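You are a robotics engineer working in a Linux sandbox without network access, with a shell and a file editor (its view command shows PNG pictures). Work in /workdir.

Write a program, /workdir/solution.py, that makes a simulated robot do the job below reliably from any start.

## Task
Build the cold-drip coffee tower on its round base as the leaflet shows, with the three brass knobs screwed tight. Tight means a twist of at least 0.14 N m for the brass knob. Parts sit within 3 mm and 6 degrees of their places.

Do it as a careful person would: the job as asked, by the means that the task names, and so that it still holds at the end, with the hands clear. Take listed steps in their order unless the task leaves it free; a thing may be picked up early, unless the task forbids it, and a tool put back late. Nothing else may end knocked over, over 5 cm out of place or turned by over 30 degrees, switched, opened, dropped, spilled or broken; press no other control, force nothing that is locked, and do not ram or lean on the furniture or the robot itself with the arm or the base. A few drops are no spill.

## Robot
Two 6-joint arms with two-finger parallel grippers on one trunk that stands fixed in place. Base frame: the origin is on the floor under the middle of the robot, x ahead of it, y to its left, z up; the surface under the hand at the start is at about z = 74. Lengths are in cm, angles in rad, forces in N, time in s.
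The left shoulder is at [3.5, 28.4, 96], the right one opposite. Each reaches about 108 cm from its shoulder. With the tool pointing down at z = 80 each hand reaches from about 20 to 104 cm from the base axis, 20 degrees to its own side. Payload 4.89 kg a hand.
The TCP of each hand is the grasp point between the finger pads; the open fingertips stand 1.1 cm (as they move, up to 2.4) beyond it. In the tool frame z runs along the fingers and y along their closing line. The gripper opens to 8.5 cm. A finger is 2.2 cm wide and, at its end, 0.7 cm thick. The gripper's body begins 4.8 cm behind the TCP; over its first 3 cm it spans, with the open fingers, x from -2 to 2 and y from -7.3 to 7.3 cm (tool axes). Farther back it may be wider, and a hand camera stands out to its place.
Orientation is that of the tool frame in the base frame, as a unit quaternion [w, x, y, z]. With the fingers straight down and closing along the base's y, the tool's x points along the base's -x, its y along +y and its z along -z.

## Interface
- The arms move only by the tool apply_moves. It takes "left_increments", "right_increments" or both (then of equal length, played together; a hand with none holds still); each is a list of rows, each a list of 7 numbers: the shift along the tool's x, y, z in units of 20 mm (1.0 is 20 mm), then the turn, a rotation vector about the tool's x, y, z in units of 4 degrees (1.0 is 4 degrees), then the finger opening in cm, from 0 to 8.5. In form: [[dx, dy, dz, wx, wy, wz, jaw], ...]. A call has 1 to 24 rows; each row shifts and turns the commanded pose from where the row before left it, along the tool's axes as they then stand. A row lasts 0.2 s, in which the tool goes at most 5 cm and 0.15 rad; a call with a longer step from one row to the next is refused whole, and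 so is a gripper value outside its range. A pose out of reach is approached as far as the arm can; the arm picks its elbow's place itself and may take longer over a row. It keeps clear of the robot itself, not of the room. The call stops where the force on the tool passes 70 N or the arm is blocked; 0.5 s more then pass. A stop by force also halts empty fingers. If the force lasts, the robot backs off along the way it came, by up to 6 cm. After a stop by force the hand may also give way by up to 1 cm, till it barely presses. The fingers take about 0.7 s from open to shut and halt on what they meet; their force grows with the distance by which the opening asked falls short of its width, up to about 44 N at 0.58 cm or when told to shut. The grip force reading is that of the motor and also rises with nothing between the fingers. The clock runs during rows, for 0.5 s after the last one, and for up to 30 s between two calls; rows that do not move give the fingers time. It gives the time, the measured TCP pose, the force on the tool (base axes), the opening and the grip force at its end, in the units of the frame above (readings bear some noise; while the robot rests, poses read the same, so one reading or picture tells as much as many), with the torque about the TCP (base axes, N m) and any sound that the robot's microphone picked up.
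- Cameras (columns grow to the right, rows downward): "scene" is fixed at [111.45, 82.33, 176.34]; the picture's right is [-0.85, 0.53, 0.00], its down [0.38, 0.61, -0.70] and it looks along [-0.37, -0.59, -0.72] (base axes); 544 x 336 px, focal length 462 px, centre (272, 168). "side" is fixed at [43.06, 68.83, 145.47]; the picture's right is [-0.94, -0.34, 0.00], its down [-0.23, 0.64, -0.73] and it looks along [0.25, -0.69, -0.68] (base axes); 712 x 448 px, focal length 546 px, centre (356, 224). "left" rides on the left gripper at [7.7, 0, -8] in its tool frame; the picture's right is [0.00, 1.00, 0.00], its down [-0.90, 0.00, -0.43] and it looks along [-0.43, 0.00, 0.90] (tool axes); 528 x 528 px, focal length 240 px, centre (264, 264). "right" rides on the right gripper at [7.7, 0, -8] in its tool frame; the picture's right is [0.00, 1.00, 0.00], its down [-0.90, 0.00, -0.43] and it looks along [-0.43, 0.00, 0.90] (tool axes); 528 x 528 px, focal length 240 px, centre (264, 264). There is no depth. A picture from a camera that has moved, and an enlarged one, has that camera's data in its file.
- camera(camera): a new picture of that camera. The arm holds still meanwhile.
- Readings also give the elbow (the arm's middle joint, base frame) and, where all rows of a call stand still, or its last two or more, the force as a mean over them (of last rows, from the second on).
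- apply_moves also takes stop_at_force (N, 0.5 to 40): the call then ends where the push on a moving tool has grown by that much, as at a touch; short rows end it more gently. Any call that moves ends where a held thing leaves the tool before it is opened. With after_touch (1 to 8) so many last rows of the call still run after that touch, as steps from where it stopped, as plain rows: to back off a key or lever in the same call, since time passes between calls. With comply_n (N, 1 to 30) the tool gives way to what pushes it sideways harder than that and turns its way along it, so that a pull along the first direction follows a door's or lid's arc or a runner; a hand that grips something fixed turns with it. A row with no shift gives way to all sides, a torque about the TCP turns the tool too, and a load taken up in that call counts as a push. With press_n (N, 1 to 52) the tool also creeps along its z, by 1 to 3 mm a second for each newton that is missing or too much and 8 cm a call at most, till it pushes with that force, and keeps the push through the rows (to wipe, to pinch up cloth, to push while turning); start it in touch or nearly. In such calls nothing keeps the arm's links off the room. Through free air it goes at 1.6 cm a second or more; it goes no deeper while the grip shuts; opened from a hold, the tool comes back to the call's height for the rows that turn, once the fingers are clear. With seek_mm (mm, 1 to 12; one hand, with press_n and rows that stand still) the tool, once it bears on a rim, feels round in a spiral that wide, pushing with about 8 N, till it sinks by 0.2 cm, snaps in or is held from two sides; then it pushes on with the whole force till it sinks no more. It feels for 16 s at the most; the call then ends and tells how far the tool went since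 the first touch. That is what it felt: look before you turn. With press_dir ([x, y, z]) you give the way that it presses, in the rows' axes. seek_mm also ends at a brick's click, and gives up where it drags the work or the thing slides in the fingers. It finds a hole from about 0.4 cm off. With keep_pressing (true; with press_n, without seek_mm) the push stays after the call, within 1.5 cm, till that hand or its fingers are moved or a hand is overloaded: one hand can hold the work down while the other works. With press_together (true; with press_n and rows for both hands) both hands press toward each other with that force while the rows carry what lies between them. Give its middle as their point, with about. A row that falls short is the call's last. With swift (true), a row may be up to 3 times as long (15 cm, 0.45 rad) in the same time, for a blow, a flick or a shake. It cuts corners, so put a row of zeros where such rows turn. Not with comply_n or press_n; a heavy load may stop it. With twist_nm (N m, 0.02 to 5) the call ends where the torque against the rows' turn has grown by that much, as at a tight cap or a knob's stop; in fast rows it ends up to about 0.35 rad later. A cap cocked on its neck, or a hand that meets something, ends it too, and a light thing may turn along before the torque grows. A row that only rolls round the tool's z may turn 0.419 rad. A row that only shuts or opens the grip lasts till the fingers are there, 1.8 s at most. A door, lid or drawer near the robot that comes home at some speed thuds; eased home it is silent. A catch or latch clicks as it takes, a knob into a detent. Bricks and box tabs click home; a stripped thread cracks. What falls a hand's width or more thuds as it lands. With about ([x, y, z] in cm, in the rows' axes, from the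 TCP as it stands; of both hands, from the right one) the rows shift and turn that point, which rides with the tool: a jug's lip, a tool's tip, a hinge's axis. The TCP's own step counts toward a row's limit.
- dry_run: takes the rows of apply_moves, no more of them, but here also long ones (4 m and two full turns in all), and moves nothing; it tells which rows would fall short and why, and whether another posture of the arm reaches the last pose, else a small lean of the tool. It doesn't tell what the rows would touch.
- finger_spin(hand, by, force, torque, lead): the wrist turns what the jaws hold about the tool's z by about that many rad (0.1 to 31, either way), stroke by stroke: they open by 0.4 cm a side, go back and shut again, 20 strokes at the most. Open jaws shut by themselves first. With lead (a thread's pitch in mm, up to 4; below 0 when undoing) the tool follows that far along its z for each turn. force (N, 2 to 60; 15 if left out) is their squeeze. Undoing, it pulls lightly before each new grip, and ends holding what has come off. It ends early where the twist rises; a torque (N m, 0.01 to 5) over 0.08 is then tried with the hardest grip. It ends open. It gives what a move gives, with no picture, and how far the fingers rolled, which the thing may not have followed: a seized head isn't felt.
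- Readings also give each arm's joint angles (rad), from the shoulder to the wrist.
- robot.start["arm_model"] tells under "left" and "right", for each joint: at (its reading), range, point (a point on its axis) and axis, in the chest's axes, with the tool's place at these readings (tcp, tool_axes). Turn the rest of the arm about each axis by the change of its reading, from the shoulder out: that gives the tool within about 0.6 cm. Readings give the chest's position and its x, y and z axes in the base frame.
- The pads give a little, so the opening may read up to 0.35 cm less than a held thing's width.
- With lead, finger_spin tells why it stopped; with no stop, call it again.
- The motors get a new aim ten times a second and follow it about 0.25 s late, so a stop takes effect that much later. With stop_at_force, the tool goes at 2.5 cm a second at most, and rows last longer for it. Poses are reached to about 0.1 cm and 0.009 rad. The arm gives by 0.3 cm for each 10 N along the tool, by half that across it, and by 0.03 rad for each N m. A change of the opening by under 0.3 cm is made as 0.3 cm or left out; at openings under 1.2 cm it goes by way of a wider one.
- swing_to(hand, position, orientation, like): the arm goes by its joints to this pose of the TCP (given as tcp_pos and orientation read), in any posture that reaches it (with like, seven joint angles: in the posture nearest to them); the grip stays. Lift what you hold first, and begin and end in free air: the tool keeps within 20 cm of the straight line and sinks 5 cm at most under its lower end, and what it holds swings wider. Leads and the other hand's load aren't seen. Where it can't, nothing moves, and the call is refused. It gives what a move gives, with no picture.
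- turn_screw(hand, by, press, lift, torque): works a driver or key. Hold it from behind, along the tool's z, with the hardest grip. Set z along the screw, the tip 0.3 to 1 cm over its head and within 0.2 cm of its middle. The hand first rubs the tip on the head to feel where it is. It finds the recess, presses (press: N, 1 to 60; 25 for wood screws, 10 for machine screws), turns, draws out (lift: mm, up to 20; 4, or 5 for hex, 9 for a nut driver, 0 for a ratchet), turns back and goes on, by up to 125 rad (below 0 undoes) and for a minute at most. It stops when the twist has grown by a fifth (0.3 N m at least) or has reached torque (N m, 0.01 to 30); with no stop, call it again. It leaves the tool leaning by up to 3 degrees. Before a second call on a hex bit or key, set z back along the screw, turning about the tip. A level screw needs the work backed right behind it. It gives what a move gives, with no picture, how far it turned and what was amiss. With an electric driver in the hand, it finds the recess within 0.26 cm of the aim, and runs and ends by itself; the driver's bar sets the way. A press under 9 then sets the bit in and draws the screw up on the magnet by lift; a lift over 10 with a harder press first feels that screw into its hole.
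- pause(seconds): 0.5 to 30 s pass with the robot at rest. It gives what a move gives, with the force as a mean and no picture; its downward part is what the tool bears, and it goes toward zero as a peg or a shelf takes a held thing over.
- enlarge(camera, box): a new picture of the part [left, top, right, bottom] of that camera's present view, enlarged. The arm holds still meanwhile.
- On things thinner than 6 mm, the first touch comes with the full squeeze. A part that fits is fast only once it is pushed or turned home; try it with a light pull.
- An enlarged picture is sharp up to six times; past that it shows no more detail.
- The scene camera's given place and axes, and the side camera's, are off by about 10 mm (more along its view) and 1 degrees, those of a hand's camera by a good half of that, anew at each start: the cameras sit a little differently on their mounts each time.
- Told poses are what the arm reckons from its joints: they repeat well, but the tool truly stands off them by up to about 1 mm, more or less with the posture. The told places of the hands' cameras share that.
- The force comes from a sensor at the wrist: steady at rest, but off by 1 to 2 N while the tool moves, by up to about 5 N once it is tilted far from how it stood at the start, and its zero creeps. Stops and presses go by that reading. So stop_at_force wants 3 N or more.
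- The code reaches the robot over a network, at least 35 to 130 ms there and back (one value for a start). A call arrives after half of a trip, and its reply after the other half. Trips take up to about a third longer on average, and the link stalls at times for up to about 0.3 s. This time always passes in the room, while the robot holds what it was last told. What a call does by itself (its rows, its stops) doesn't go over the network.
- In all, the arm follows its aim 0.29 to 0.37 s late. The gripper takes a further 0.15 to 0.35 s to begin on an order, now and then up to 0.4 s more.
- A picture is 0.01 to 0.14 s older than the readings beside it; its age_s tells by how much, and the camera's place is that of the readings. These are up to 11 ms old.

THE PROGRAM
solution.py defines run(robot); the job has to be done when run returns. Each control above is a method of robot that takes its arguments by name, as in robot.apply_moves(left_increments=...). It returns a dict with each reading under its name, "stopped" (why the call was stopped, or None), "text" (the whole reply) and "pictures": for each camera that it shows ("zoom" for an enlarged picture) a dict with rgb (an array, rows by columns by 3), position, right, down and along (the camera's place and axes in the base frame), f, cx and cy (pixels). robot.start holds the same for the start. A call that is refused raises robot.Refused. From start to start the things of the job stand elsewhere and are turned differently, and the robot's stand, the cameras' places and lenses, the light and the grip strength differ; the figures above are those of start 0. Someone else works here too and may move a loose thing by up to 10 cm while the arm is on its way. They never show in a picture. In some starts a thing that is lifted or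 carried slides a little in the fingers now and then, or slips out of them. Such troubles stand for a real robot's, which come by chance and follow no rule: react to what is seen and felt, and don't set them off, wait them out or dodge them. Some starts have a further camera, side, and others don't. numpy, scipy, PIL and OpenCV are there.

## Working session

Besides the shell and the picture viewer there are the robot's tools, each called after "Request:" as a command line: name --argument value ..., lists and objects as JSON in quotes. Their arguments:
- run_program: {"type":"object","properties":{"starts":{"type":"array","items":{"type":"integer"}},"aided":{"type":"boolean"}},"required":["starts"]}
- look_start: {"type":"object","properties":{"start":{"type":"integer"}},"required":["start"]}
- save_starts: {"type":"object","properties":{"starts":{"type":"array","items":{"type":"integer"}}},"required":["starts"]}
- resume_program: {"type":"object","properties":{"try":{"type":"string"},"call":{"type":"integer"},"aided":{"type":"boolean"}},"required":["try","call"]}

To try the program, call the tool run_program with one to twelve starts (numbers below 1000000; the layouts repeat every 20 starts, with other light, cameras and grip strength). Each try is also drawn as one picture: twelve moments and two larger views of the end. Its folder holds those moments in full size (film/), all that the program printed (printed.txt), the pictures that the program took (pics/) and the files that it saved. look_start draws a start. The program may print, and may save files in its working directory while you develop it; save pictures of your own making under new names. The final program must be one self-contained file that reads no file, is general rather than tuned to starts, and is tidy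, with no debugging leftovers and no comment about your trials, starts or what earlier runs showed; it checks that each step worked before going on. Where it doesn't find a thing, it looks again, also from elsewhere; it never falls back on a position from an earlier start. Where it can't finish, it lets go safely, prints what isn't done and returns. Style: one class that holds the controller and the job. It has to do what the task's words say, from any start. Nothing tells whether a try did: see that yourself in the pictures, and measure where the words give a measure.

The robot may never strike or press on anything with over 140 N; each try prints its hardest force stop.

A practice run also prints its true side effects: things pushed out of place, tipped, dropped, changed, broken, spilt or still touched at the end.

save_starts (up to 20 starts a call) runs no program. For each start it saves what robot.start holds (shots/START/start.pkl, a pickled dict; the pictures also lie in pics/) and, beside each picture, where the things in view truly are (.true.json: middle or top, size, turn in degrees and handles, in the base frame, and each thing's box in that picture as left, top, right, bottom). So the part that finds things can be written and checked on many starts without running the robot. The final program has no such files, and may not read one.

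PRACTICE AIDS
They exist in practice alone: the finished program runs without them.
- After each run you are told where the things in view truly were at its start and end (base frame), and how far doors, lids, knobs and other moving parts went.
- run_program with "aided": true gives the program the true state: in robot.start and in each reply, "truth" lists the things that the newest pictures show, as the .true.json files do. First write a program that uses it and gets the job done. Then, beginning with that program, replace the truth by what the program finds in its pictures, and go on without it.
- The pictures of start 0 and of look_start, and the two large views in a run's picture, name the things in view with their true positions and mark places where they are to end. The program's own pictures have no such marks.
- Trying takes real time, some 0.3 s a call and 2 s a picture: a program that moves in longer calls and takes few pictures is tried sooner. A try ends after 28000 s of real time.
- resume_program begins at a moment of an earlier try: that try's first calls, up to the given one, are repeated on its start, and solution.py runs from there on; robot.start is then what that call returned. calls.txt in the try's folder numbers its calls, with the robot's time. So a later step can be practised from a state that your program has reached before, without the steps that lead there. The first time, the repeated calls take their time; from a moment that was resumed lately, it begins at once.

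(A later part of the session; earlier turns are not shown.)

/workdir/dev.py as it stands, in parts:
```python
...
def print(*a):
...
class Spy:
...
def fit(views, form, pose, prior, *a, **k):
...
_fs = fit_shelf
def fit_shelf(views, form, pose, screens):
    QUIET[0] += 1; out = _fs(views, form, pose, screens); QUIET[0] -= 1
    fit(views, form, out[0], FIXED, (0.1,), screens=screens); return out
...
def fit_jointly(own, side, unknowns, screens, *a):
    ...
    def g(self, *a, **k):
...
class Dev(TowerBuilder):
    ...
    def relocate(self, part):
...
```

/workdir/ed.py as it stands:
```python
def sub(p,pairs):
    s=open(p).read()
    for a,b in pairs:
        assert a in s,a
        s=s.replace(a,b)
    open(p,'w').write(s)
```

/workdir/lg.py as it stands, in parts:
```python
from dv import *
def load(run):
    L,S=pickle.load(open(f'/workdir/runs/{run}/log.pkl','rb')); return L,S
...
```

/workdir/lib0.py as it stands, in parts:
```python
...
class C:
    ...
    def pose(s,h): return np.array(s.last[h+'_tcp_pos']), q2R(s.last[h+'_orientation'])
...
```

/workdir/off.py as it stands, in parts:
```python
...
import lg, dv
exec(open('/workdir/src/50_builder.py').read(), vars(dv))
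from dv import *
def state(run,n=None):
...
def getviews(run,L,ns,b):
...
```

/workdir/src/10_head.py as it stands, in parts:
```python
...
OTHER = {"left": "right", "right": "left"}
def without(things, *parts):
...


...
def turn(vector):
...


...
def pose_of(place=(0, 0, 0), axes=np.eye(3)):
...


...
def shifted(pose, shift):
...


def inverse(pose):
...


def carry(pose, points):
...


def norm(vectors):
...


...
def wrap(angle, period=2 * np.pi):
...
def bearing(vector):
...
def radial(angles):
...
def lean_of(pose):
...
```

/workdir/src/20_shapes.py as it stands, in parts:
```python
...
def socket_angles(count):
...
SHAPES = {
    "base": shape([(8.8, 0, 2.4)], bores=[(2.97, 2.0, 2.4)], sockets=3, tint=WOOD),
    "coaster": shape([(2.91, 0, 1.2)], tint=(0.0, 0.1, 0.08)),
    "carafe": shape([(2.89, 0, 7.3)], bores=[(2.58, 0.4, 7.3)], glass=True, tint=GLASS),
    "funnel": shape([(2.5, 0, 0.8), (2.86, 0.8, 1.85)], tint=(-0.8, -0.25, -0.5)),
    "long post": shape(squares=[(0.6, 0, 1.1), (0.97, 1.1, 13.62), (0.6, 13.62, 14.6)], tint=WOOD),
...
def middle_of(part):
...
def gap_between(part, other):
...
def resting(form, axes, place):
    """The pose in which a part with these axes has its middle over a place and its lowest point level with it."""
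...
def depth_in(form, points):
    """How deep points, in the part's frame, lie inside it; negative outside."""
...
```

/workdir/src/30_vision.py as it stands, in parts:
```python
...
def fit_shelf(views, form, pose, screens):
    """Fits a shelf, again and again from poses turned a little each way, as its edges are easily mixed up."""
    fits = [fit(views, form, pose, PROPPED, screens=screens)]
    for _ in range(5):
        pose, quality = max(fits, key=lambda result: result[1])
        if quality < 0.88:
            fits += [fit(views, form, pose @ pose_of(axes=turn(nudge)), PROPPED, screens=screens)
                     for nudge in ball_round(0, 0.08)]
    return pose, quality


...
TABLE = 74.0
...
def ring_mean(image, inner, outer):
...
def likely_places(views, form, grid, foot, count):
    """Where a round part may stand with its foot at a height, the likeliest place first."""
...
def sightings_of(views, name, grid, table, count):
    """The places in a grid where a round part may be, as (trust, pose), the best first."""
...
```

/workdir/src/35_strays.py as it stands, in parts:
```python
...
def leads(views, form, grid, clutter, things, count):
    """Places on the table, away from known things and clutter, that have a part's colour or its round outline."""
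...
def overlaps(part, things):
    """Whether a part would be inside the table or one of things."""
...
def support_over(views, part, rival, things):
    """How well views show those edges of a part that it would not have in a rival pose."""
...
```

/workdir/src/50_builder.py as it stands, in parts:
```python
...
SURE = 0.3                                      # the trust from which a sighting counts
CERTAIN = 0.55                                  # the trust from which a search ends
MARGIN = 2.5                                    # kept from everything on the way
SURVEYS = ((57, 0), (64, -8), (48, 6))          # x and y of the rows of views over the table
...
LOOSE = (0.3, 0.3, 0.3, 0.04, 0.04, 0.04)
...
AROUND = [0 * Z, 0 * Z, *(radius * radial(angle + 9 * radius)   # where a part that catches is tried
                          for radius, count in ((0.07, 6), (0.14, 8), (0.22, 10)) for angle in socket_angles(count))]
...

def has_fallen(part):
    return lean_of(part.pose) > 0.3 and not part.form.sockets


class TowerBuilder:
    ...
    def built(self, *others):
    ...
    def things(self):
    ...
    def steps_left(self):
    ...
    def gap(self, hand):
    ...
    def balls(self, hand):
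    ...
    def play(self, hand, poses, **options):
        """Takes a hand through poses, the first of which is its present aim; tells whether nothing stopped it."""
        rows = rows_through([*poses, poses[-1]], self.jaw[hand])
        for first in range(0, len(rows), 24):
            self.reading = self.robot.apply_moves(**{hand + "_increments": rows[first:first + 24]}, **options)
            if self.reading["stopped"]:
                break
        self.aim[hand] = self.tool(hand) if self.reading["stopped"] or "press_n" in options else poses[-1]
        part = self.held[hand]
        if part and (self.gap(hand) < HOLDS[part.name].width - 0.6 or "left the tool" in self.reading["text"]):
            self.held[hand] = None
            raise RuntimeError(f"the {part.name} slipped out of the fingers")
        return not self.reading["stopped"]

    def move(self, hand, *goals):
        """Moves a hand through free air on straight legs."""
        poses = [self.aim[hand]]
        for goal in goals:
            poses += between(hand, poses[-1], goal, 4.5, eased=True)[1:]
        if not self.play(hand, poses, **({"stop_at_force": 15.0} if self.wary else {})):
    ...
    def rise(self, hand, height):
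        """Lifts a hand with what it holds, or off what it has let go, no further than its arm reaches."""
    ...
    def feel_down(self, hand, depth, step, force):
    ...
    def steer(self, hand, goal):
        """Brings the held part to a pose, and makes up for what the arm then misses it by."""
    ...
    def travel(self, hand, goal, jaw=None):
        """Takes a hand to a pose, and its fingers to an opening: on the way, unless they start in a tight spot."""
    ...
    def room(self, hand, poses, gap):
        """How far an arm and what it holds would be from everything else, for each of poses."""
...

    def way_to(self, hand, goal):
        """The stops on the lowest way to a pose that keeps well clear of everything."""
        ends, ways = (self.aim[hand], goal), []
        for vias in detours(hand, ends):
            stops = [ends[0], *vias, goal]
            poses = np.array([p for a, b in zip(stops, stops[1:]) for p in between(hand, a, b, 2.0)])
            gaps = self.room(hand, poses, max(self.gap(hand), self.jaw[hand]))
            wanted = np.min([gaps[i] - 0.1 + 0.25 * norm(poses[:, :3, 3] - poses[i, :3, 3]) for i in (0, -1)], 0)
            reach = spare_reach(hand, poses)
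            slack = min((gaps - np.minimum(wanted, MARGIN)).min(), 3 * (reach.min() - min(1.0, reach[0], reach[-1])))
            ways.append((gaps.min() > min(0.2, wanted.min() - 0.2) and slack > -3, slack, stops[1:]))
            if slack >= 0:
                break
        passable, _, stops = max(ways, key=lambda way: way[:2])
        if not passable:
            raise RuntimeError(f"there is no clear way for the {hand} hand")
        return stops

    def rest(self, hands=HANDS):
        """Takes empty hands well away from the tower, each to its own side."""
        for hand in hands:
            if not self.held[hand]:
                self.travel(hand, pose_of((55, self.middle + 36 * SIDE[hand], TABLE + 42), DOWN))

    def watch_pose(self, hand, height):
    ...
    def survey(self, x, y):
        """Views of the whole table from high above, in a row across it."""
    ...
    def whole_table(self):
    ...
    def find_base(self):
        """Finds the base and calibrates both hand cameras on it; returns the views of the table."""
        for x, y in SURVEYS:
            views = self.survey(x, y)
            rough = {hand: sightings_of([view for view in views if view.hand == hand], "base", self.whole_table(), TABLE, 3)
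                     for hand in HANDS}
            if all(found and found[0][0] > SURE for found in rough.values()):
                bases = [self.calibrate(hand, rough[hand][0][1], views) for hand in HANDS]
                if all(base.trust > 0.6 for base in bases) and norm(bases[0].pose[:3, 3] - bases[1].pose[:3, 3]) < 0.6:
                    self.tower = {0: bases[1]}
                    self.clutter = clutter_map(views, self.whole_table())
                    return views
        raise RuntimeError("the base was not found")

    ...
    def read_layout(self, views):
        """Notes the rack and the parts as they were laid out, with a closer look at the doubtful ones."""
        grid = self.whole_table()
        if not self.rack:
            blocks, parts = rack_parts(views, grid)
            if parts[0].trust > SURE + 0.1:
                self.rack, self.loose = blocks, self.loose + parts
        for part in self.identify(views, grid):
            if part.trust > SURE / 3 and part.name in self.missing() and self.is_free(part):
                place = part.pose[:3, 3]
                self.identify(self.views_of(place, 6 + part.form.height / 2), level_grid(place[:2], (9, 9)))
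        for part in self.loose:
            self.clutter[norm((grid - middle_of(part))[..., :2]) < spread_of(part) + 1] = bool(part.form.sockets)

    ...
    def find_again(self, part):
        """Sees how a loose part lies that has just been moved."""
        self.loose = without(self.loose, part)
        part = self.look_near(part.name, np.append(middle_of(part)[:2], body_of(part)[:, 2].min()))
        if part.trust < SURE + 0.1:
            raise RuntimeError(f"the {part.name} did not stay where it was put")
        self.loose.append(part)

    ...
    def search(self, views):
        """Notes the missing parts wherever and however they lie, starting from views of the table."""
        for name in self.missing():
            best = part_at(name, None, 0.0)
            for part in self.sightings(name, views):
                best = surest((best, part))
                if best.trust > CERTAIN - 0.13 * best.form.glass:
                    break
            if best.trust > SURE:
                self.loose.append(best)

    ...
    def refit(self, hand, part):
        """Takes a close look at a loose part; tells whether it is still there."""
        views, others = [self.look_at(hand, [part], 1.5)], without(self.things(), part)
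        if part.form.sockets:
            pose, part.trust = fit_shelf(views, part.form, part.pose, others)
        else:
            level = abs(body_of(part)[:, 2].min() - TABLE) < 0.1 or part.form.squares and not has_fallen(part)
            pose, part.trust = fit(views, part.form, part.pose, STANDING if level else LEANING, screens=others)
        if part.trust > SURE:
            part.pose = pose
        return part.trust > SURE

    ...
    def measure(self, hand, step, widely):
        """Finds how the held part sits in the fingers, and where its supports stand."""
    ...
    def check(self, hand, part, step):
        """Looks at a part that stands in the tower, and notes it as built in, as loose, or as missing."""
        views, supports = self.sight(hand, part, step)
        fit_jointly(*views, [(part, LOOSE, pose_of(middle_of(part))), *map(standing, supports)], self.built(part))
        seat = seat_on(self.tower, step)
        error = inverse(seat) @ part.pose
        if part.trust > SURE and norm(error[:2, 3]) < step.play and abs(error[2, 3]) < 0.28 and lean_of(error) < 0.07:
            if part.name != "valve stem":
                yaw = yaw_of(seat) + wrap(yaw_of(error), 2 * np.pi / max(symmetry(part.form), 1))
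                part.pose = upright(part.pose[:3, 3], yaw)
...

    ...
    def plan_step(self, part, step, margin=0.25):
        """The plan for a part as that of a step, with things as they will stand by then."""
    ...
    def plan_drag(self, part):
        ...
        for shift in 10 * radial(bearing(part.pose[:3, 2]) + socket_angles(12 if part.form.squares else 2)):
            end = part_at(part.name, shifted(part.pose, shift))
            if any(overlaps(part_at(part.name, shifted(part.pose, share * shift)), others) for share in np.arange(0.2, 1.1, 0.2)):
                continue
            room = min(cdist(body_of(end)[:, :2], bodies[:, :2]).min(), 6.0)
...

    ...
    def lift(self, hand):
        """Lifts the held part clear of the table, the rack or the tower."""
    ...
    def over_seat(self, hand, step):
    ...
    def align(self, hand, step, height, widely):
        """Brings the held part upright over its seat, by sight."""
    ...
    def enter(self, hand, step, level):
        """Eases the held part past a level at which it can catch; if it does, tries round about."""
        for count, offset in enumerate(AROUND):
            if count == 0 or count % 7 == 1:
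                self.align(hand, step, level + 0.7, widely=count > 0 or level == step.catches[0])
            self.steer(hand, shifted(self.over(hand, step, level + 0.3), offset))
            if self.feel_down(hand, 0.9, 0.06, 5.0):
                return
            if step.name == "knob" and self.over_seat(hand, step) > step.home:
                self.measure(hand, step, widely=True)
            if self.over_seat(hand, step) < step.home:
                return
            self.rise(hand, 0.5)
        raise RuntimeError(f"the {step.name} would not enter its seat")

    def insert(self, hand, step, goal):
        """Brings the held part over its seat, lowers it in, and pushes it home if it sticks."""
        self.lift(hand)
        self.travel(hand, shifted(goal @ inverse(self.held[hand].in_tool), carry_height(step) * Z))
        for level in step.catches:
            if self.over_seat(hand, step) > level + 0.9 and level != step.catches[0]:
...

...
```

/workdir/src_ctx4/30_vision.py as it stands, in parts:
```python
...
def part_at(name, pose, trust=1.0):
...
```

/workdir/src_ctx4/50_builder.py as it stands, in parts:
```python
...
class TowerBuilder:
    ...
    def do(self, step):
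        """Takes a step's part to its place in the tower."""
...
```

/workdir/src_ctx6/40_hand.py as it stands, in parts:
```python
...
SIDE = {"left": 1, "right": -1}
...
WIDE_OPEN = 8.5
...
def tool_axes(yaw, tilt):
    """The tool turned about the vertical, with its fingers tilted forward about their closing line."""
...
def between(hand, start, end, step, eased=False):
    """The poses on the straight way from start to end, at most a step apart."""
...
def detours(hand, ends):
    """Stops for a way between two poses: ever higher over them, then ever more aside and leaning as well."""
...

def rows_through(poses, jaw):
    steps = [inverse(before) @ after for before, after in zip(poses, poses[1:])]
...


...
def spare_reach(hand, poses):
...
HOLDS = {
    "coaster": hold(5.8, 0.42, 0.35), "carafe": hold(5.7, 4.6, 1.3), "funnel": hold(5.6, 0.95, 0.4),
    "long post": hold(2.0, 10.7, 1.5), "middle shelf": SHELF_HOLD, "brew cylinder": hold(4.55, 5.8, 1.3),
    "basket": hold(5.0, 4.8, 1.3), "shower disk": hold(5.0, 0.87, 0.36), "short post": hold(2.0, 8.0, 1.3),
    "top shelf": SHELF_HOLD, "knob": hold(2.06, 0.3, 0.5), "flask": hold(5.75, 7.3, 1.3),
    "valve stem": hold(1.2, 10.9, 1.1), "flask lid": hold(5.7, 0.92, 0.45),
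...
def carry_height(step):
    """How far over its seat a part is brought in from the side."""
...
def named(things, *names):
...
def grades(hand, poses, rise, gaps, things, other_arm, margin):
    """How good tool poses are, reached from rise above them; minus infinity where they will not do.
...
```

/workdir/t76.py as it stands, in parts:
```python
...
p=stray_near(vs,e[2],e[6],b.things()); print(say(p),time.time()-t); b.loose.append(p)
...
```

```bash
cd /workdir && cat > e73.py <<'E'
from ed import sub
sub('src/40_hand.py',[('''def rows_through(''','''def low_ways(hand, start, goal, middle):
    """Stops for a way up to a tower with this middle that stays low till it is beside it, far from the table's edge."""
    spoke = (start[:3, 3] - middle) * (1, SIDE[hand], 0)
    first = wrap(bearing(spoke) - np.pi / 2) + np.pi / 2
    for under, limit, distance, over in product((0, 3, 7), (1.6, 2.1), (18, 22, 26), (0, 3, 7, 12)):
        last, level = min(first, limit), start[2, 3] + under
        bend = middle + max(distance, (distance + norm(spoke)) / 2) * radial(SIDE[hand] * (first + last) / 2)
        side = middle + distance * radial(SIDE[hand] * last)
        places = [start[:3, 3]] * (under > 0) + [bend] * int(first - last > 0.9) + [side]
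        yield [*(pose_of([*place[:2], level], start[:3, :3]) for place in places),
               pose_of([*side[:2], goal[2, 3] + over], goal[:3, :3]), *[shifted(goal, over * Z)] * (over > 0)]


def rows_through(''')])
sub('src/50_builder.py',[
('''        for vias in detours(hand, ends):
''','''        climbs = self.held[hand] and goal[2, 3] > ends[0][2, 3] + 8
        for vias in chain(low_ways(hand, *ends, self.tower[0].pose[:3, 3]) if climbs else (), detours(hand, ends)):
'''),
('''CERTAIN = 0.55                                  # the trust from which a search ends
''','''LIKELY, CERTAIN = 0.38, 0.55                    # the trusts from which a search counts a sighting, and ends
'''),
('''            if best.trust > SURE:
                self.loose.append(best)''','''            if best.trust > LIKELY:
                self.loose.append(best)'''),
("        if part.trust < SURE + 0.1:\n","        if part.trust < LIKELY:\n"),
("parts[0].trust > SURE + 0.1:","parts[0].trust > LIKELY:"),
('''        fit_jointly(*views, [(part, LOOSE, pose_of(middle_of(part))), *map(standing, supports)], self.built(part))
''','''        if part.form.sockets:
            part.pose = fit_shelf(views, part.form, part.pose, self.built())[0]
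        fit_jointly(*views, [(part, LOOSE, pose_of(middle_of(part))), *map(standing, supports)], self.built(part))
'''),
('''        if part.trust > SURE and norm(error[:2, 3]) < step.play and abs(error[2, 3]) < 0.28 and lean_of(error) < 0.07:
''','''        if part.trust > SURE and norm(error[:2, 3]) < step.play and abs(error[2, 3]) < 0.28 and not is_cocked(part):
'''),
('''def has_fallen(part):''','''def is_cocked(part):
    return lean_of(part.pose) > (0.035 if part.form.sockets else 0.07)


def has_fallen(part):'''),
('''        for count, offset in enumerate(AROUND):
            if count == 0 or count % 7 == 1:
                self.align(hand, step, level + 0.7, widely=count > 0 or level == step.catches[0])
            self.steer(hand, shifted(self.over(hand, step, level + 0.3), offset))
            if self.feel_down(hand, 0.9, 0.06, 5.0):
                return
            if step.name == "knob" and self.over_seat(hand, step) > step.home:
                self.measure(hand, step, widely=True)
            if self.over_seat(hand, step) < step.home:
                return
            self.rise(hand, 0.5)
''','''        part = self.held[hand]
        for count, offset in enumerate(AROUND):
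            self.align(hand, step, level + 0.7, widely=count > 0 or level == step.catches[0])
            self.steer(hand, shifted(self.over(hand, step, level + 0.3), offset))
            passed = self.feel_down(hand, 0.9, 0.06, 5.0)
            if part.form.sockets or step.name == "knob" and self.over_seat(hand, step) > step.home:
                self.measure(hand, step, widely=True)
            if (passed or self.over_seat(hand, step) < step.home) and not is_cocked(part):
                return
            self.rise(hand, max(level + 0.6 - self.over_seat(hand, step), 0.4))
''')])
E
python3 e73.py; cat > t78.py <<'E'
from off import *
import lg,time,sys
for run in sys.argv[1:]:
    L,S=lg.load(run); seen=set(); print(run)
    for n in sorted(S):
        b,_=state(run,n)
        if not b.steps_left(): continue
        step=b.steps_left()[0]
        if step.number in seen or step.number<7 or any(b.held.values()): continue
        plans=[p for part in named(b.loose,step.name) if (p:=b.plan_step(part,step))]
        if not plans: continue
        seen.add(step.number); p=max(plans,key=lambda p:p.grade); h=p.hand; o=OTHER[h]
        tools={h:shifted(p.part.pose@p.grip,4*Z),o:b.watch_pose(o,p.goal[2,3])}; b.aim=dict(tools); b.tool=lambda k:tools[k]; b.gap=lambda k:HOLDS[step.name].width if k==h else 8.5; b.jaw[h]=0
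        p.part.in_tool=inverse(p.grip); b.held[h]=p.part; b.loose=without(b.loose,p.part); t=time.time()
        w=b.way_to(h,shifted(p.goal@p.grip,carry_height(step)*Z)); c=b.tower[0].pose[:3,3]
        print(' ',step.name[:7],h[0],' '.join('(%d %d %d)'%tuple(np.round(q[:3,3]-c)) for q in [tools[h],*w]),'%.1fs'%(time.time()-t))
E
sed -i 's/^def load(run):/import functools\n@functools.cache\ndef load(run):/' lg.py; python3 t78.py 025_start313 025_start318 024_start308
```

```text
025_start313
  middle  l (19 29 7) (12 18 7) (12 18 23) (1 5 23) (1 5 20) 0.0s
  brew cy r (3 -34 12) (3 -34 15) (2 -18 15) (2 -18 29) (0 0 29) (0 0 26) 0.2s
  basket r (-5 -26 11) (-1 -18 11) (-1 -18 33) (0 0 33) (0 0 30) 0.0s
  shower  r (-8 -38 7) (-1 -18 7) (-1 -18 31) (0 0 31) (0 0 28) 0.0s
  short p l (-7 18 16) (-1 18 16) (-1 18 36) (-6 1 36) (-6 1 29) 0.0s
  short p l (-6 24 16) (-1 18 16) (-1 18 41) (2 -6 41) (2 -6 29) 0.0s
  short p l (-6 30 16) (-1 18 16) (-1 18 32) (4 5 32) (4 5 29) 0.0s
  top she r (22 -12 8) (19 -11 8) (19 -11 36) (-4 3 36) (-4 3 33) 0.0s
  knob l (-16 -8 7) (-16 -8 10) (-19 11 10) (-1 22 10) (-1 22 36) (-6 1 36) (-6 1 33) 0.3s
  knob l (-15 8 7) (-19 12 40) (-4 -8 40) (2 -6 33) 1.3s
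  knob r (-13 2 7) (-20 -17 7) (-1 -26 7) (-1 -26 36) (4 5 36) (4 5 33) 0.1s
  flask r (12 -40 13) (5 -17 13) (5 -17 46) (0 0 46) (0 0 39) 0.0s
  valve s l (-3 34 18) (-3 34 21) (-1 18 21) (-1 18 54) (0 0 54) (0 0 51) 0.2s
  flask l r (-2 -49 7) (-1 -18 7) (-1 -18 47) (0 0 47) (0 0 44) 0.0s
025_start318
  middle  l (6 31 8) (4 22 8) (4 22 23) (3 4 23) (3 4 20) 0.0s
  brew cy r (-7 -17 12) (-6 -17 12) (-6 -17 29) (0 0 29) (0 0 26) 0.1s
  basket l (-17 -7 11) (-17 -7 14) (-15 10 14) (-1 18 14) (-1 18 33) (0 0 33) (0 0 30) 0.3s
  shower  r (-5 -29 7) (-4 -22 7) (-4 -22 31) (0 0 31) (0 0 28) 0.1s
  short p l (-18 17 16) (-1 18 16) (-1 18 32) (2 6 32) (2 6 29) 0.0s
  short p l (-19 23 16) (-1 18 16) (-1 18 36) (-6 -1 36) (-6 -1 29) 0.0s
  short p l (-20 29 17) (-27 27 44) (-3 -13 44) (4 -5 29) 1.9s
  top she r (8 -25 9) (8 -25 9) (8 -25 36) (1 -5 36) (1 -5 33) 0.1s
  knob l (2 14 7) (3 18 7) (3 18 36) (2 6 36) (2 6 33) 0.0s
  knob l (-25 23 7) (-25 23 10) (-1 18 10) (-1 18 36) (-6 -1 36) (-6 -1 33) 0.2s
  knob r (-19 11 7) (-17 -10 7) (-1 -18 7) (-1 -18 36) (4 -5 36) (4 -5 33) 0.0s
  flask r (-10 -55 13) (-1 -18 13) (-1 -18 42) (0 0 42) (0 0 39) 0.0s
  valve s l (-18 34 18) (-21 33 54) (0 2 54) (0 0 51) 0.9s
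024_start308
  middle  l (16 51 6) (16 51 9) (7 21 9) (7 21 23) (0 5 23) (0 5 20) 0.3s
  brew cy r (-15 -21 12) (-1 -18 12) (-1 -18 30) (0 0 30) (0 0 27) 0.0s
  basket r (-23 -12 11) (-12 -19 11) (-1 -18 11) (-1 -18 33) (0 0 33) (0 0 30) 0.0s
  shower  r (-17 -46 7) (-17 -46 31) (0 0 31) (0 0 28) 0.7s
  short p l (-8 24 16) (-1 18 16) (-1 18 36) (-6 0 36) (-6 0 29) 0.0s
  short p l (-10 30 17) (-20 25 50) (-3 -7 50) (3 -5 29) 1.6s
  short p l (-12 35 17) (-1 18 17) (-1 18 32) (3 5 32) (3 5 29) 0.0s
  top she r (16 -38 6) (7 -17 6) (7 -17 36) (-3 4 36) (-3 4 33) 0.0s
  knob l (-22 -5 7) (-22 -5 10) (-16 12 10) (-1 18 10) (-1 18 36) (-6 0 36) (-6 0 33) 0.2s
  knob r (-19 3 7) (-14 -12 7) (-1 -18 7) (-1 -18 36) (3 -6 36) (3 -6 33) 0.0s
  knob r (-6 -50 7) (-6 -50 10) (-1 -18 10) (-1 -18 36) (3 5 36) (3 5 33) 0.2s
  flask r (-16 -32 13) (-16 -35 43) (0 -2 43) (0 0 39) 0.9s
  valve s l (-10 40 18) (-11 39 54) (-1 1 54) (-1 0 51) 0.6s
  flask l r (-3 -40 7) (-1 -18 7) (-1 -18 47) (0 0 47) (0 0 44) 0.0s
```

```bash
cd /workdir && cat > e74.py <<'E'
from ed import sub
import re
s=open('src/40_hand.py').read()
a=s.index('def low_ways('); b=s.index('def rows_through(')
s=s[:a]+'''def low_ways(hand, start, middle):
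    """Stops for a level way from a pose to the hand's own side of a tower with this middle, ever higher and wider."""
    spoke = (start[:3, 3] - middle) * (1, SIDE[hand], 0)
    first = wrap(bearing(spoke) - np.pi / 2) + np.pi / 2
    for rise, last, distance in product((0, 3, 6, 10), (min(first, 1.6), min(first, 2.1)), (18, 22, 26)):
        bend = middle + max(distance, (distance + norm(spoke)) / 2) * radial(SIDE[hand] * (first + last) / 2)
        side = middle + distance * radial(SIDE[hand] * last)
        places = [start[:3, 3]] * (rise > 0) + [bend] * int(first - last > 0.9) + [side]
        yield [pose_of([*place[:2], start[2, 3] + rise], start[:3, :3]) for place in places]


'''+s[b:]
open('src/40_hand.py','w').write(s)
s=open('src/50_builder.py').read()
a=s.index('    def way_to('); b=s.index('    def rest(')
s=s[:a]+'''    def way_through(self, hand, stops):
        """A way with whether it can be gone at all, and by how much it keeps clearer of everything than it should."""
        poses = np.array([p for leg in zip([self.aim[hand], *stops], stops) for p in between(hand, *leg, 2.0)])
        gaps, reach = self.room(hand, poses, max(self.gap(hand), self.jaw[hand])), spare_reach(hand, poses)
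        wanted = np.min([gaps[i] - 0.1 + 0.25 * norm(poses[:, :3, 3] - poses[i, :3, 3]) for i in (0, -1)], 0)
        slack = min((gaps - np.minimum(wanted, MARGIN)).min(), 3 * (reach.min() - min(1.0, reach[0], reach[-1])))
        return Record(stops=stops, slack=slack, passable=gaps.min() > min(0.2, wanted.min() - 0.2) and slack > -3)

    def way_to(self, hand, goal):
        """The stops on the lowest way to a pose that keeps well clear of everything."""
        ways = []
        for vias in detours(hand, (self.aim[hand], goal)):
            ways.append(self.way_through(hand, [*vias, goal]))
            if ways[-1].slack >= 0:
                break
        best = max(ways, key=lambda way: (way.passable, way.slack))
        if not best.passable:
            raise RuntimeError(f"there is no clear way for the {hand} hand")
        return best.stops

    def bring_near(self, hand):
        """Carries the held part low to the side of the tower, so that it goes up far from the table's edge."""
        for stops in low_ways(hand, self.aim[hand], self.tower[0].pose[:3, 3]):
            shaft = [shifted(stops[-1], height * Z) for height in range(0, 30, 2)]
            roomy = self.room(hand, shaft, self.gap(hand)).min() > MARGIN and spare_reach(hand, stops[-1])[0] > 2
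            if roomy and self.way_through(hand, stops).slack >= 0:
                self.move(hand, *stops)
                return

'''+s[b:]
open('src/50_builder.py','w').write(s)
sub('src/50_builder.py',[('''        self.lift(hand)
        self.travel(hand, shifted(goal @ inverse(self.held[hand].in_tool), carry_height(step) * Z))
''','''        above = shifted(goal @ inverse(self.held[hand].in_tool), carry_height(step) * Z)
        self.lift(hand)
        if above[2, 3] > self.aim[hand][2, 3] + 8:
            self.bring_near(hand)
        self.travel(hand, above)
''')])
E
python3 e74.py; python3 - <<'E'
s=open('t78.py').read()
s=s.replace("        w=b.way_to(h,","        pre=[]; b.move=lambda k,*g:(pre.extend(g),b.aim.__setitem__(k,g[-1])); b.bring_near(h)\n        w=pre+b.way_to(h,")
open('t78.py','w').write(s)
E
python3 t78.py 025_start318 024_start308
```

```text
025_start318
  middle  l (6 31 8) (4 22 8) (4 22 23) (3 4 23) (3 4 20) 0.0s
  brew cy r (-7 -17 12) (-6 -17 12) (-6 -17 30) (0 0 30) (0 0 26) 0.0s
  basket l (-17 -7 11) (-17 -7 14) (-15 10 14) (-1 18 14) (-1 18 32) (0 0 32) (0 0 30) 0.1s
  shower  r (-5 -29 7) (-4 -22 7) (-4 -22 31) (0 0 31) (0 0 28) 0.1s
  short p l (-18 17 16) (-1 18 16) (-1 18 31) (2 6 31) (2 6 29) 0.0s
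  short p l (-19 23 16) (-1 18 16) (-1 18 37) (-6 -1 37) (-6 -1 29) 0.0s
  short p l (-20 29 17) (-1 18 17) (-7 17 44) (-3 -13 44) (4 -5 29) 1.0s
  top she r (8 -25 9) (8 -25 9) (8 -25 36) (1 -5 36) (1 -5 33) 0.1s
  knob l (2 14 7) (3 18 7) (3 18 34) (2 6 34) (2 6 33) 0.0s
  knob l (-25 23 7) (-25 23 10) (-1 18 10) (-1 18 34) (-6 -1 34) (-6 -1 33) 0.1s
  knob r (-19 11 7) (-17 -10 7) (-1 -18 7) (-1 -18 34) (4 -5 34) (4 -5 33) 0.0s
  flask r (-10 -55 13) (-1 -18 13) (-1 -18 43) (0 0 43) (0 0 39) 0.1s
  valve s l (-18 34 18) (-18 34 21) (-1 18 21) (-3 17 54) (-2 2 54) (0 0 51) 0.2s
024_start308
  middle  l (16 51 6) (16 51 9) (7 21 9) (7 21 21) (0 5 21) (0 5 20) 0.1s
  brew cy r (-15 -21 12) (-1 -18 12) (-1 -18 30) (0 0 30) (0 0 27) 0.0s
  basket r (-23 -12 11) (-12 -19 11) (-1 -18 11) (-1 -18 32) (0 0 32) (0 0 30) 0.0s
  shower  r (-17 -46 7) (-17 -46 17) (-1 -18 17) (-1 -18 29) (0 0 29) (0 0 28) 0.1s
  short p l (-8 24 16) (-1 18 16) (-1 18 37) (-6 0 37) (-6 0 29) 0.0s
  short p l (-10 30 17) (-1 18 17) (-3 19 38) (1 -6 38) (3 -5 29) 0.3s
  short p l (-12 35 17) (-1 18 17) (-1 18 32) (3 5 32) (3 5 29) 0.0s
  top she r (16 -38 6) (7 -17 6) (7 -17 36) (-3 4 36) (-3 4 33) 0.1s
  knob l (-22 -5 7) (-22 -5 10) (-16 12 10) (-1 18 10) (-1 18 34) (-6 0 34) (-6 0 33) 0.1s
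  knob r (-19 3 7) (-14 -12 7) (-1 -18 7) (-1 -18 34) (3 -6 34) (3 -6 33) 0.0s
  knob r (-6 -50 7) (-6 -50 10) (-1 -18 10) (-1 -18 37) (3 5 37) (3 5 33) 0.1s
  flask r (-16 -32 13) (-1 -18 13) (0 -20 43) (0 -2 43) (0 0 39) 0.3s
  valve s l (-10 40 18) (-10 40 21) (-1 18 21) (-3 17 54) (-2 2 54) (-1 0 51) 0.2s
  flask l r (-3 -40 7) (-1 -18 7) (-1 -18 46) (0 0 46) (0 0 44) 0.1s
```

```bash
cd /workdir && grep -n '.\{121,\}' src/*.py
```

```text
src/30_vision.py:293:            tint = ring_mean(colours * inside[..., None], inner, outer) / (ring_mean(inside, inner, outer)[..., None] + 1e-3)
src/30_vision.py:346:    pose, quality = max((fit(views, plain, pose @ pose_of(3 * norm(lean) * Z, turn(lean)), prior, (1, 0.8, 0.6, 0.4, 0.3))
src/35_strays.py:30:    rounded = [place for place in (likely_places(views, form, grid, TABLE, 20) if form.radius > 1.5 or form.dome else ())
src/35_strays.py:150:    if rival.trust > 0.8 * best.trust and support_over(views, rival, best, things) > support_over(views, best, rival, things):
src/40_hand.py:253:            if covered > 0.2 and not in_palm.any() and max(depth_in(form, carry(grip, balls[:, :3])) + balls[:, 3]) < 0.25:
src/40_hand.py:288:    grade = 12 - twist - 2 * roll - 4 * np.maximum(lean - 0.7, 0) - np.maximum(2.5 - heights[:, balls[:, 3] > 1.7], 0).max(1)
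src/50_builder.py:234:            poses = [pose_of((x - back, self.middle + y + offset, TABLE + 51), tool_axes(0, 0.14)) for back in range(20)]
src/50_builder.py:255:            rough = {hand: sightings_of([view for view in views if view.hand == hand], "base", self.whole_table(), TABLE, 3)
src/50_builder.py:291:        """Notes the missing parts that views show standing in a grid; returns the doubtful sightings, the best first."""
src/50_builder.py:322:            hidden = np.max([depth_in(thing.form, carry(inverse(thing.pose), lines)) for thing in self.things()], (0, 2))
src/50_builder.py:468:        """Chooses a hand, a grip and one of goals for a part, which comes from rise above that; None if none will do."""
src/50_builder.py:535:            poses = (resting(form, turn(Z * yaw) @ turn(Y * lean), spot) for spot in spots[:6] for yaw in socket_angles(12))
src/50_builder.py:556:            if any(overlaps(part_at(part.name, shifted(part.pose, share * shift)), others) for share in np.arange(0.2, 1.1, 0.2)):
src/50_builder.py:562:                marks = room + np.min([grades(hand, pose_of(share * shift) @ tools, 3.0, (0.0, 0.0), others, watcher, 0.25)
src/50_builder.py:731:        poses = [upright(seat - 0.08 * Z, -angle) @ start for angle in np.arange(0, min(2.5, sweep / 2, first - yaws[-1]), 0.14)]
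src/50_builder.py:808:        if not any(self.relocate(other) for other in others[:2] if gap_between(other, parts[0]) < other.form.height + 4):
```

```bash
cd /workdir && cat > e75.py <<'E'
from ed import sub
sub('src/30_vision.py',[
('''            tint = ring_mean(colours * inside[..., None], inner, outer) / (ring_mean(inside, inner, outer)[..., None] + 1e-3)
''','''            tint = ring_mean(colours * inside[..., None], inner, outer)
            tint /= ring_mean(inside, inner, outer)[..., None] + 1e-3
'''),
('''    pose, quality = max((fit(views, plain, pose @ pose_of(3 * norm(lean) * Z, turn(lean)), prior, (1, 0.8, 0.6, 0.4, 0.3))
                         for lean in leans), key=lambda result: result[1])
''','''    guesses = [pose @ pose_of(3 * norm(lean) * Z, turn(lean)) for lean in leans]
    pose, quality = best_fit(fit(views, plain, guess, prior, (1, 0.8, 0.6, 0.4, 0.3)) for guess in guesses)
'''),
('''def fit_shelf(''','''def best_fit(fits):
    return max(fits, key=lambda result: result[1])


def fit_shelf('''),
("        pose, quality = max(fits, key=lambda result: result[1])\n","        pose, quality = best_fit(fits)\n")])
sub('src/35_strays.py',[
('''    rounded = [place for place in (likely_places(views, form, grid, TABLE, 20) if form.radius > 1.5 or form.dome else ())
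''','''    circles = likely_places(views, form, grid, TABLE, 20) if form.radius > 1.5 or form.dome else ()
    rounded = [place for place in circles
'''),
('''    if rival.trust > 0.8 * best.trust and support_over(views, rival, best, things) > support_over(views, best, rival, things):
''','''    lead = support_over(views, rival, best, things) - support_over(views, best, rival, things)
    if rival.trust > 0.8 * best.trust and lead > 0:
''')])
sub('src/40_hand.py',[
('''            if covered > 0.2 and not in_palm.any() and max(depth_in(form, carry(grip, balls[:, :3])) + balls[:, 3]) < 0.25:
''','''            in_part = depth_in(form, carry(grip, balls[:, :3])) + balls[:, 3] >= 0.25
            if covered > 0.2 and not in_palm.any() and not in_part.any():
'''),
('''    grade = 12 - twist - 2 * roll - 4 * np.maximum(lean - 0.7, 0) - np.maximum(2.5 - heights[:, balls[:, 3] > 1.7], 0).max(1)
''','''    lowness = np.maximum(2.5 - heights[:, balls[:, 3] > 1.7].min(1), 0)
    grade = 12 - twist - 2 * roll - 4 * np.maximum(lean - 0.7, 0) - lowness
''')])
sub('src/50_builder.py',[
('''            poses = [pose_of((x - back, self.middle + y + offset, TABLE + 51), tool_axes(0, 0.14)) for back in range(20)]
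''','''            place = np.array([x, self.middle + y + offset, TABLE + 51])
            poses = [pose_of(place - back * X, tool_axes(0, 0.14)) for back in range(20)]
'''),
('''            views = self.survey(x, y)
            rough = {hand: sightings_of([view for view in views if view.hand == hand], "base", self.whole_table(), TABLE, 3)
''','''            views, grid = self.survey(x, y), self.whole_table()
            rough = {hand: sightings_of([view for view in views if view.hand == hand], "base", grid, TABLE, 3)
'''),
('returns the doubtful sightings, the best first."""','returns the doubtful ones, the best first."""'),
('''            hidden = np.max([depth_in(thing.form, carry(inverse(thing.pose), lines)) for thing in self.things()], (0, 2))
            return min(self.room(hand, pose, WIDE_OPEN)[0], MARGIN) - np.mean(hidden > 0)
''','''            depths = [depth_in(thing.form, carry(inverse(thing.pose), lines)) for thing in self.things()]
            return min(self.room(hand, pose, WIDE_OPEN)[0], MARGIN) - np.mean(np.max(depths, (0, 2)) > 0)
'''),
('"""Chooses a hand, a grip and one of goals for a part, which comes from rise above that; None if none will do."""',
 '"""Chooses a hand, a grip and one of goals, reached from rise above it, for a part; None if none will do."""'),
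('''            poses = (resting(form, turn(Z * yaw) @ turn(Y * lean), spot) for spot in spots[:6] for yaw in socket_angles(12))
''','''            poses = (resting(form, turn(Z * yaw) @ turn(Y * lean), spot)
                     for spot, yaw in product(spots[:6], socket_angles(12)))
'''),
('''            end = part_at(part.name, shifted(part.pose, shift))
            if any(overlaps(part_at(part.name, shifted(part.pose, share * shift)), others) for share in np.arange(0.2, 1.1, 0.2)):
''','''            *way, end = (part_at(part.name, shifted(part.pose, share * shift)) for share in np.linspace(0.2, 1, 5))
            if any(overlaps(moved, others) for moved in (*way, end)):
'''),
('''                marks = room + np.min([grades(hand, pose_of(share * shift) @ tools, 3.0, (0.0, 0.0), others, watcher, 0.25)
                                       for share in np.linspace(0, 1, 4)], 0)
''','''                marks = room + np.min([grades(hand, pose_of(share * shift) @ tools, 3.0, (0, 0), others, watcher, 0.25)
                                       for share in np.linspace(0, 1, 4)], 0)
'''),
('''        if not any(self.relocate(other) for other in others[:2] if gap_between(other, parts[0]) < other.form.height + 4):
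''','''        in_the_way = [other for other in others[:2] if gap_between(other, parts[0]) < other.form.height + 4]
        if not any(self.relocate(other) for other in in_the_way):
''')])
E
python3 e75.py; grep -n '.\{121,\}' src/*.py; ./build.sh dev.py && python3 -c "import solution" && python3 t76.py && cat > t79.py <<'E'
from off import *
import lg
run='024_start307'; b,L=state(run); vs=getviews(run,L,[3,5,7,9,11,13],b)
for n in ('middle shelf','top shelf','knob'): print([(round(t,2),p[:3,3].round(1)) for t,p in sightings_of(vs,n,b.whole_table(),TABLE,3)])
print(leads(vs,SHAPES['knob'],b.whole_table(),b.clutter,b.things(),3))
E
python3 t79.py
```

```text
src/50_builder.py:733:        poses = [upright(seat - 0.08 * Z, -angle) @ start for angle in np.arange(0, min(2.5, sweep / 2, first - yaws[-1]), 0.14)]
built
short post mid[67.4 17.9 76.9] axis[ 0.25 -0.9   0.35] q0.74 31.578582525253296
None 32.52301287651062
132 short post left grade 8.1 grip z4.6 tilt 90 pick [66.7 20.3 78. ] lean [  1. -21.] yaw -74 goal [57.2 58.3 75. ] axis [1. 0. 0.] lean [0. 0.] yaw -0 57.7080717086792
288 short post left grade 8.2 grip z4.6 tilt 90 pick [66.7 20.3 78. ] lean [  1. -21.] yaw -74 goal [80.  58.3 75. ] axis [1. 0. 0.] lean [0. 0.] yaw 0 58.58756494522095
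('left', array([6.98, 7.16, 0.  ]), np.float64(18.96222587585024))
[(np.float64(0.53), array([87.6, 26.8, 75.5])), (np.float64(0.17), array([ 80.6, -36.9,  74.9])), (np.float64(0.07), array([74.2,  4.2, 76.3]))]
[(np.float64(0.5), array([ 80.6, -36.9,  74.9])), (np.float64(0.22), array([87.6, 26.8, 75.5])), (np.float64(0.19), array([74.2,  4.2, 76.3]))]
[(np.float64(0.32), array([61.3,  5.2, 74. ])), (np.float64(0.31), array([55.5,  6.6, 74. ])), (np.float64(0.26), array([ 75.6, -15.4,  74. ]))]
[array([ 75.5 , -15.32,  74.  ]), array([97.25,  0.18, 74.  ]), array([95.5 , 20.18, 74.  ])]
```

```bash
cd /workdir && wc -l src/*.py && awk 'length>120{print FILENAME":"FNR}' src/*.py && sed -n 715,760p src/50_builder.py && cat build.sh && cat sm.sh
```

```text
    94 src/10_head.py
   155 src/20_shapes.py
   449 src/30_vision.py
   156 src/35_strays.py
   297 src/40_hand.py
   870 src/50_builder.py
  2021 total
src/50_builder.py:733
        for force, height in ((12.0, step.home - 0.1), (25.0, step.home)):
            if self.over_seat(hand, step) > height:
                self.press(hand, force)
        if self.over_seat(hand, step) > step.home:
            self.measure(hand, step, widely=True)
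        if self.over_seat(hand, step) > step.home:
            raise RuntimeError(f"the {step.name} would not go home")

    def screw(self, hand, step, grip):
        """Runs the held knob down its stud in long strokes of the wrist, then tightens it."""
        seat, height = seat_on(self.tower, step)[:3, 3], self.over_seat(hand, step)
        self.held[hand], first = None, steering(hand, self.aim[hand])[5]
        yaws = heading(hand, seat) + np.linspace(2.6, -2.6, 14 if grip[2, 2] < -0.9999 else 38)
        spin = steering(hand, grip)[5]
        stroke = [upright(seat, yaw - spin) @ grip for yaw in yaws]
        stroke = [pose for pose in stroke if spare_reach(hand, shifted(pose, height * Z))[0] > 0.6]
        sweep = (len(stroke) - 1) * (yaws[0] - yaws[1])
        start = inverse(pose_of(seat)) @ self.aim[hand]
        poses = [upright(seat - 0.08 * Z, -angle) @ start for angle in np.arange(0, min(2.5, sweep / 2, first - yaws[-1]), 0.14)]
        self.jaw[hand] = HOLDS["knob"].width - 0.2
        self.play(hand, [self.aim[hand]] * 2 + poses, twist_nm=0.1)
        for _ in range(int(70 / sweep)):
            level = [shifted(pose, height * Z) for pose in stroke]
            self.jaw[hand] = HOLDS["knob"].width + 1.0
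            here = np.argmin([norm(turn_vector(inverse(pose) @ self.aim[hand])) for pose in level])
            self.play(hand, [self.aim[hand], *between(hand, self.aim[hand], level[here], 1.0), *level[:here][::-1]])
            height = max(height - THREAD_PITCH * sweep / (2 * np.pi), -0.05)
            self.jaw[hand] = HOLDS["knob"].width - 0.2
            if not self.play(hand, [level[0]] * 2 + [shifted(pose, height * Z) for pose in stroke], twist_nm=0.1):
                break
            if self.gap(hand) < HOLDS["knob"].width - 0.12:
                raise RuntimeError("the knob came off its stud")
        self.set_jaw(hand, HOLDS["knob"].width + 1.0)
        self.move(hand, shifted(stroke[len(stroke) // 2], height * Z))
        for _ in range(3):
            self.reading = self.robot.finger_spin(hand=hand, by=12.0, force=15.0, torque=TIGHT, lead=10 * THREAD_PITCH)
            self.aim[hand] = self.tool(hand)
            if "torque" in (self.reading["stopped"] or ""):
                return
        raise RuntimeError("the knob would not get tight")

    def see_posts(self, plan, step):
        """Looks at the posts that are to carry a shelf, from where the hand will hold it."""
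        posts = named(self.built(), step.support)
        self.travel(plan.hand, shifted(plan.goal @ plan.grip, carry_height(step) * Z), WIDE_OPEN)
        view = self.look_at(plan.hand, posts, 0.8)
#!/bin/bash
cd /workdir; cat src/[0-9]*.py "$@" > solution.py; python3 -m py_compile solution.py && echo built
#!/bin/bash
# summary of a run's logs
for d in /workdir/runs/$1_start*; do echo "--- $(basename $d): $(grep -c CHECK $d/log.txt) checks; caught: $(grep -o 'CAUGHT.*' $d/log.txt | cut -c8- | uniq -c | tr -s ' \n' ' ')"; grep -a "^Looking\|^Stopped\|^Not built\|^The tower\|SLID\|Error\|^calls\|^ended" $d/log.txt | uniq | cut -c1-150 | head -${2:-12}; done
```

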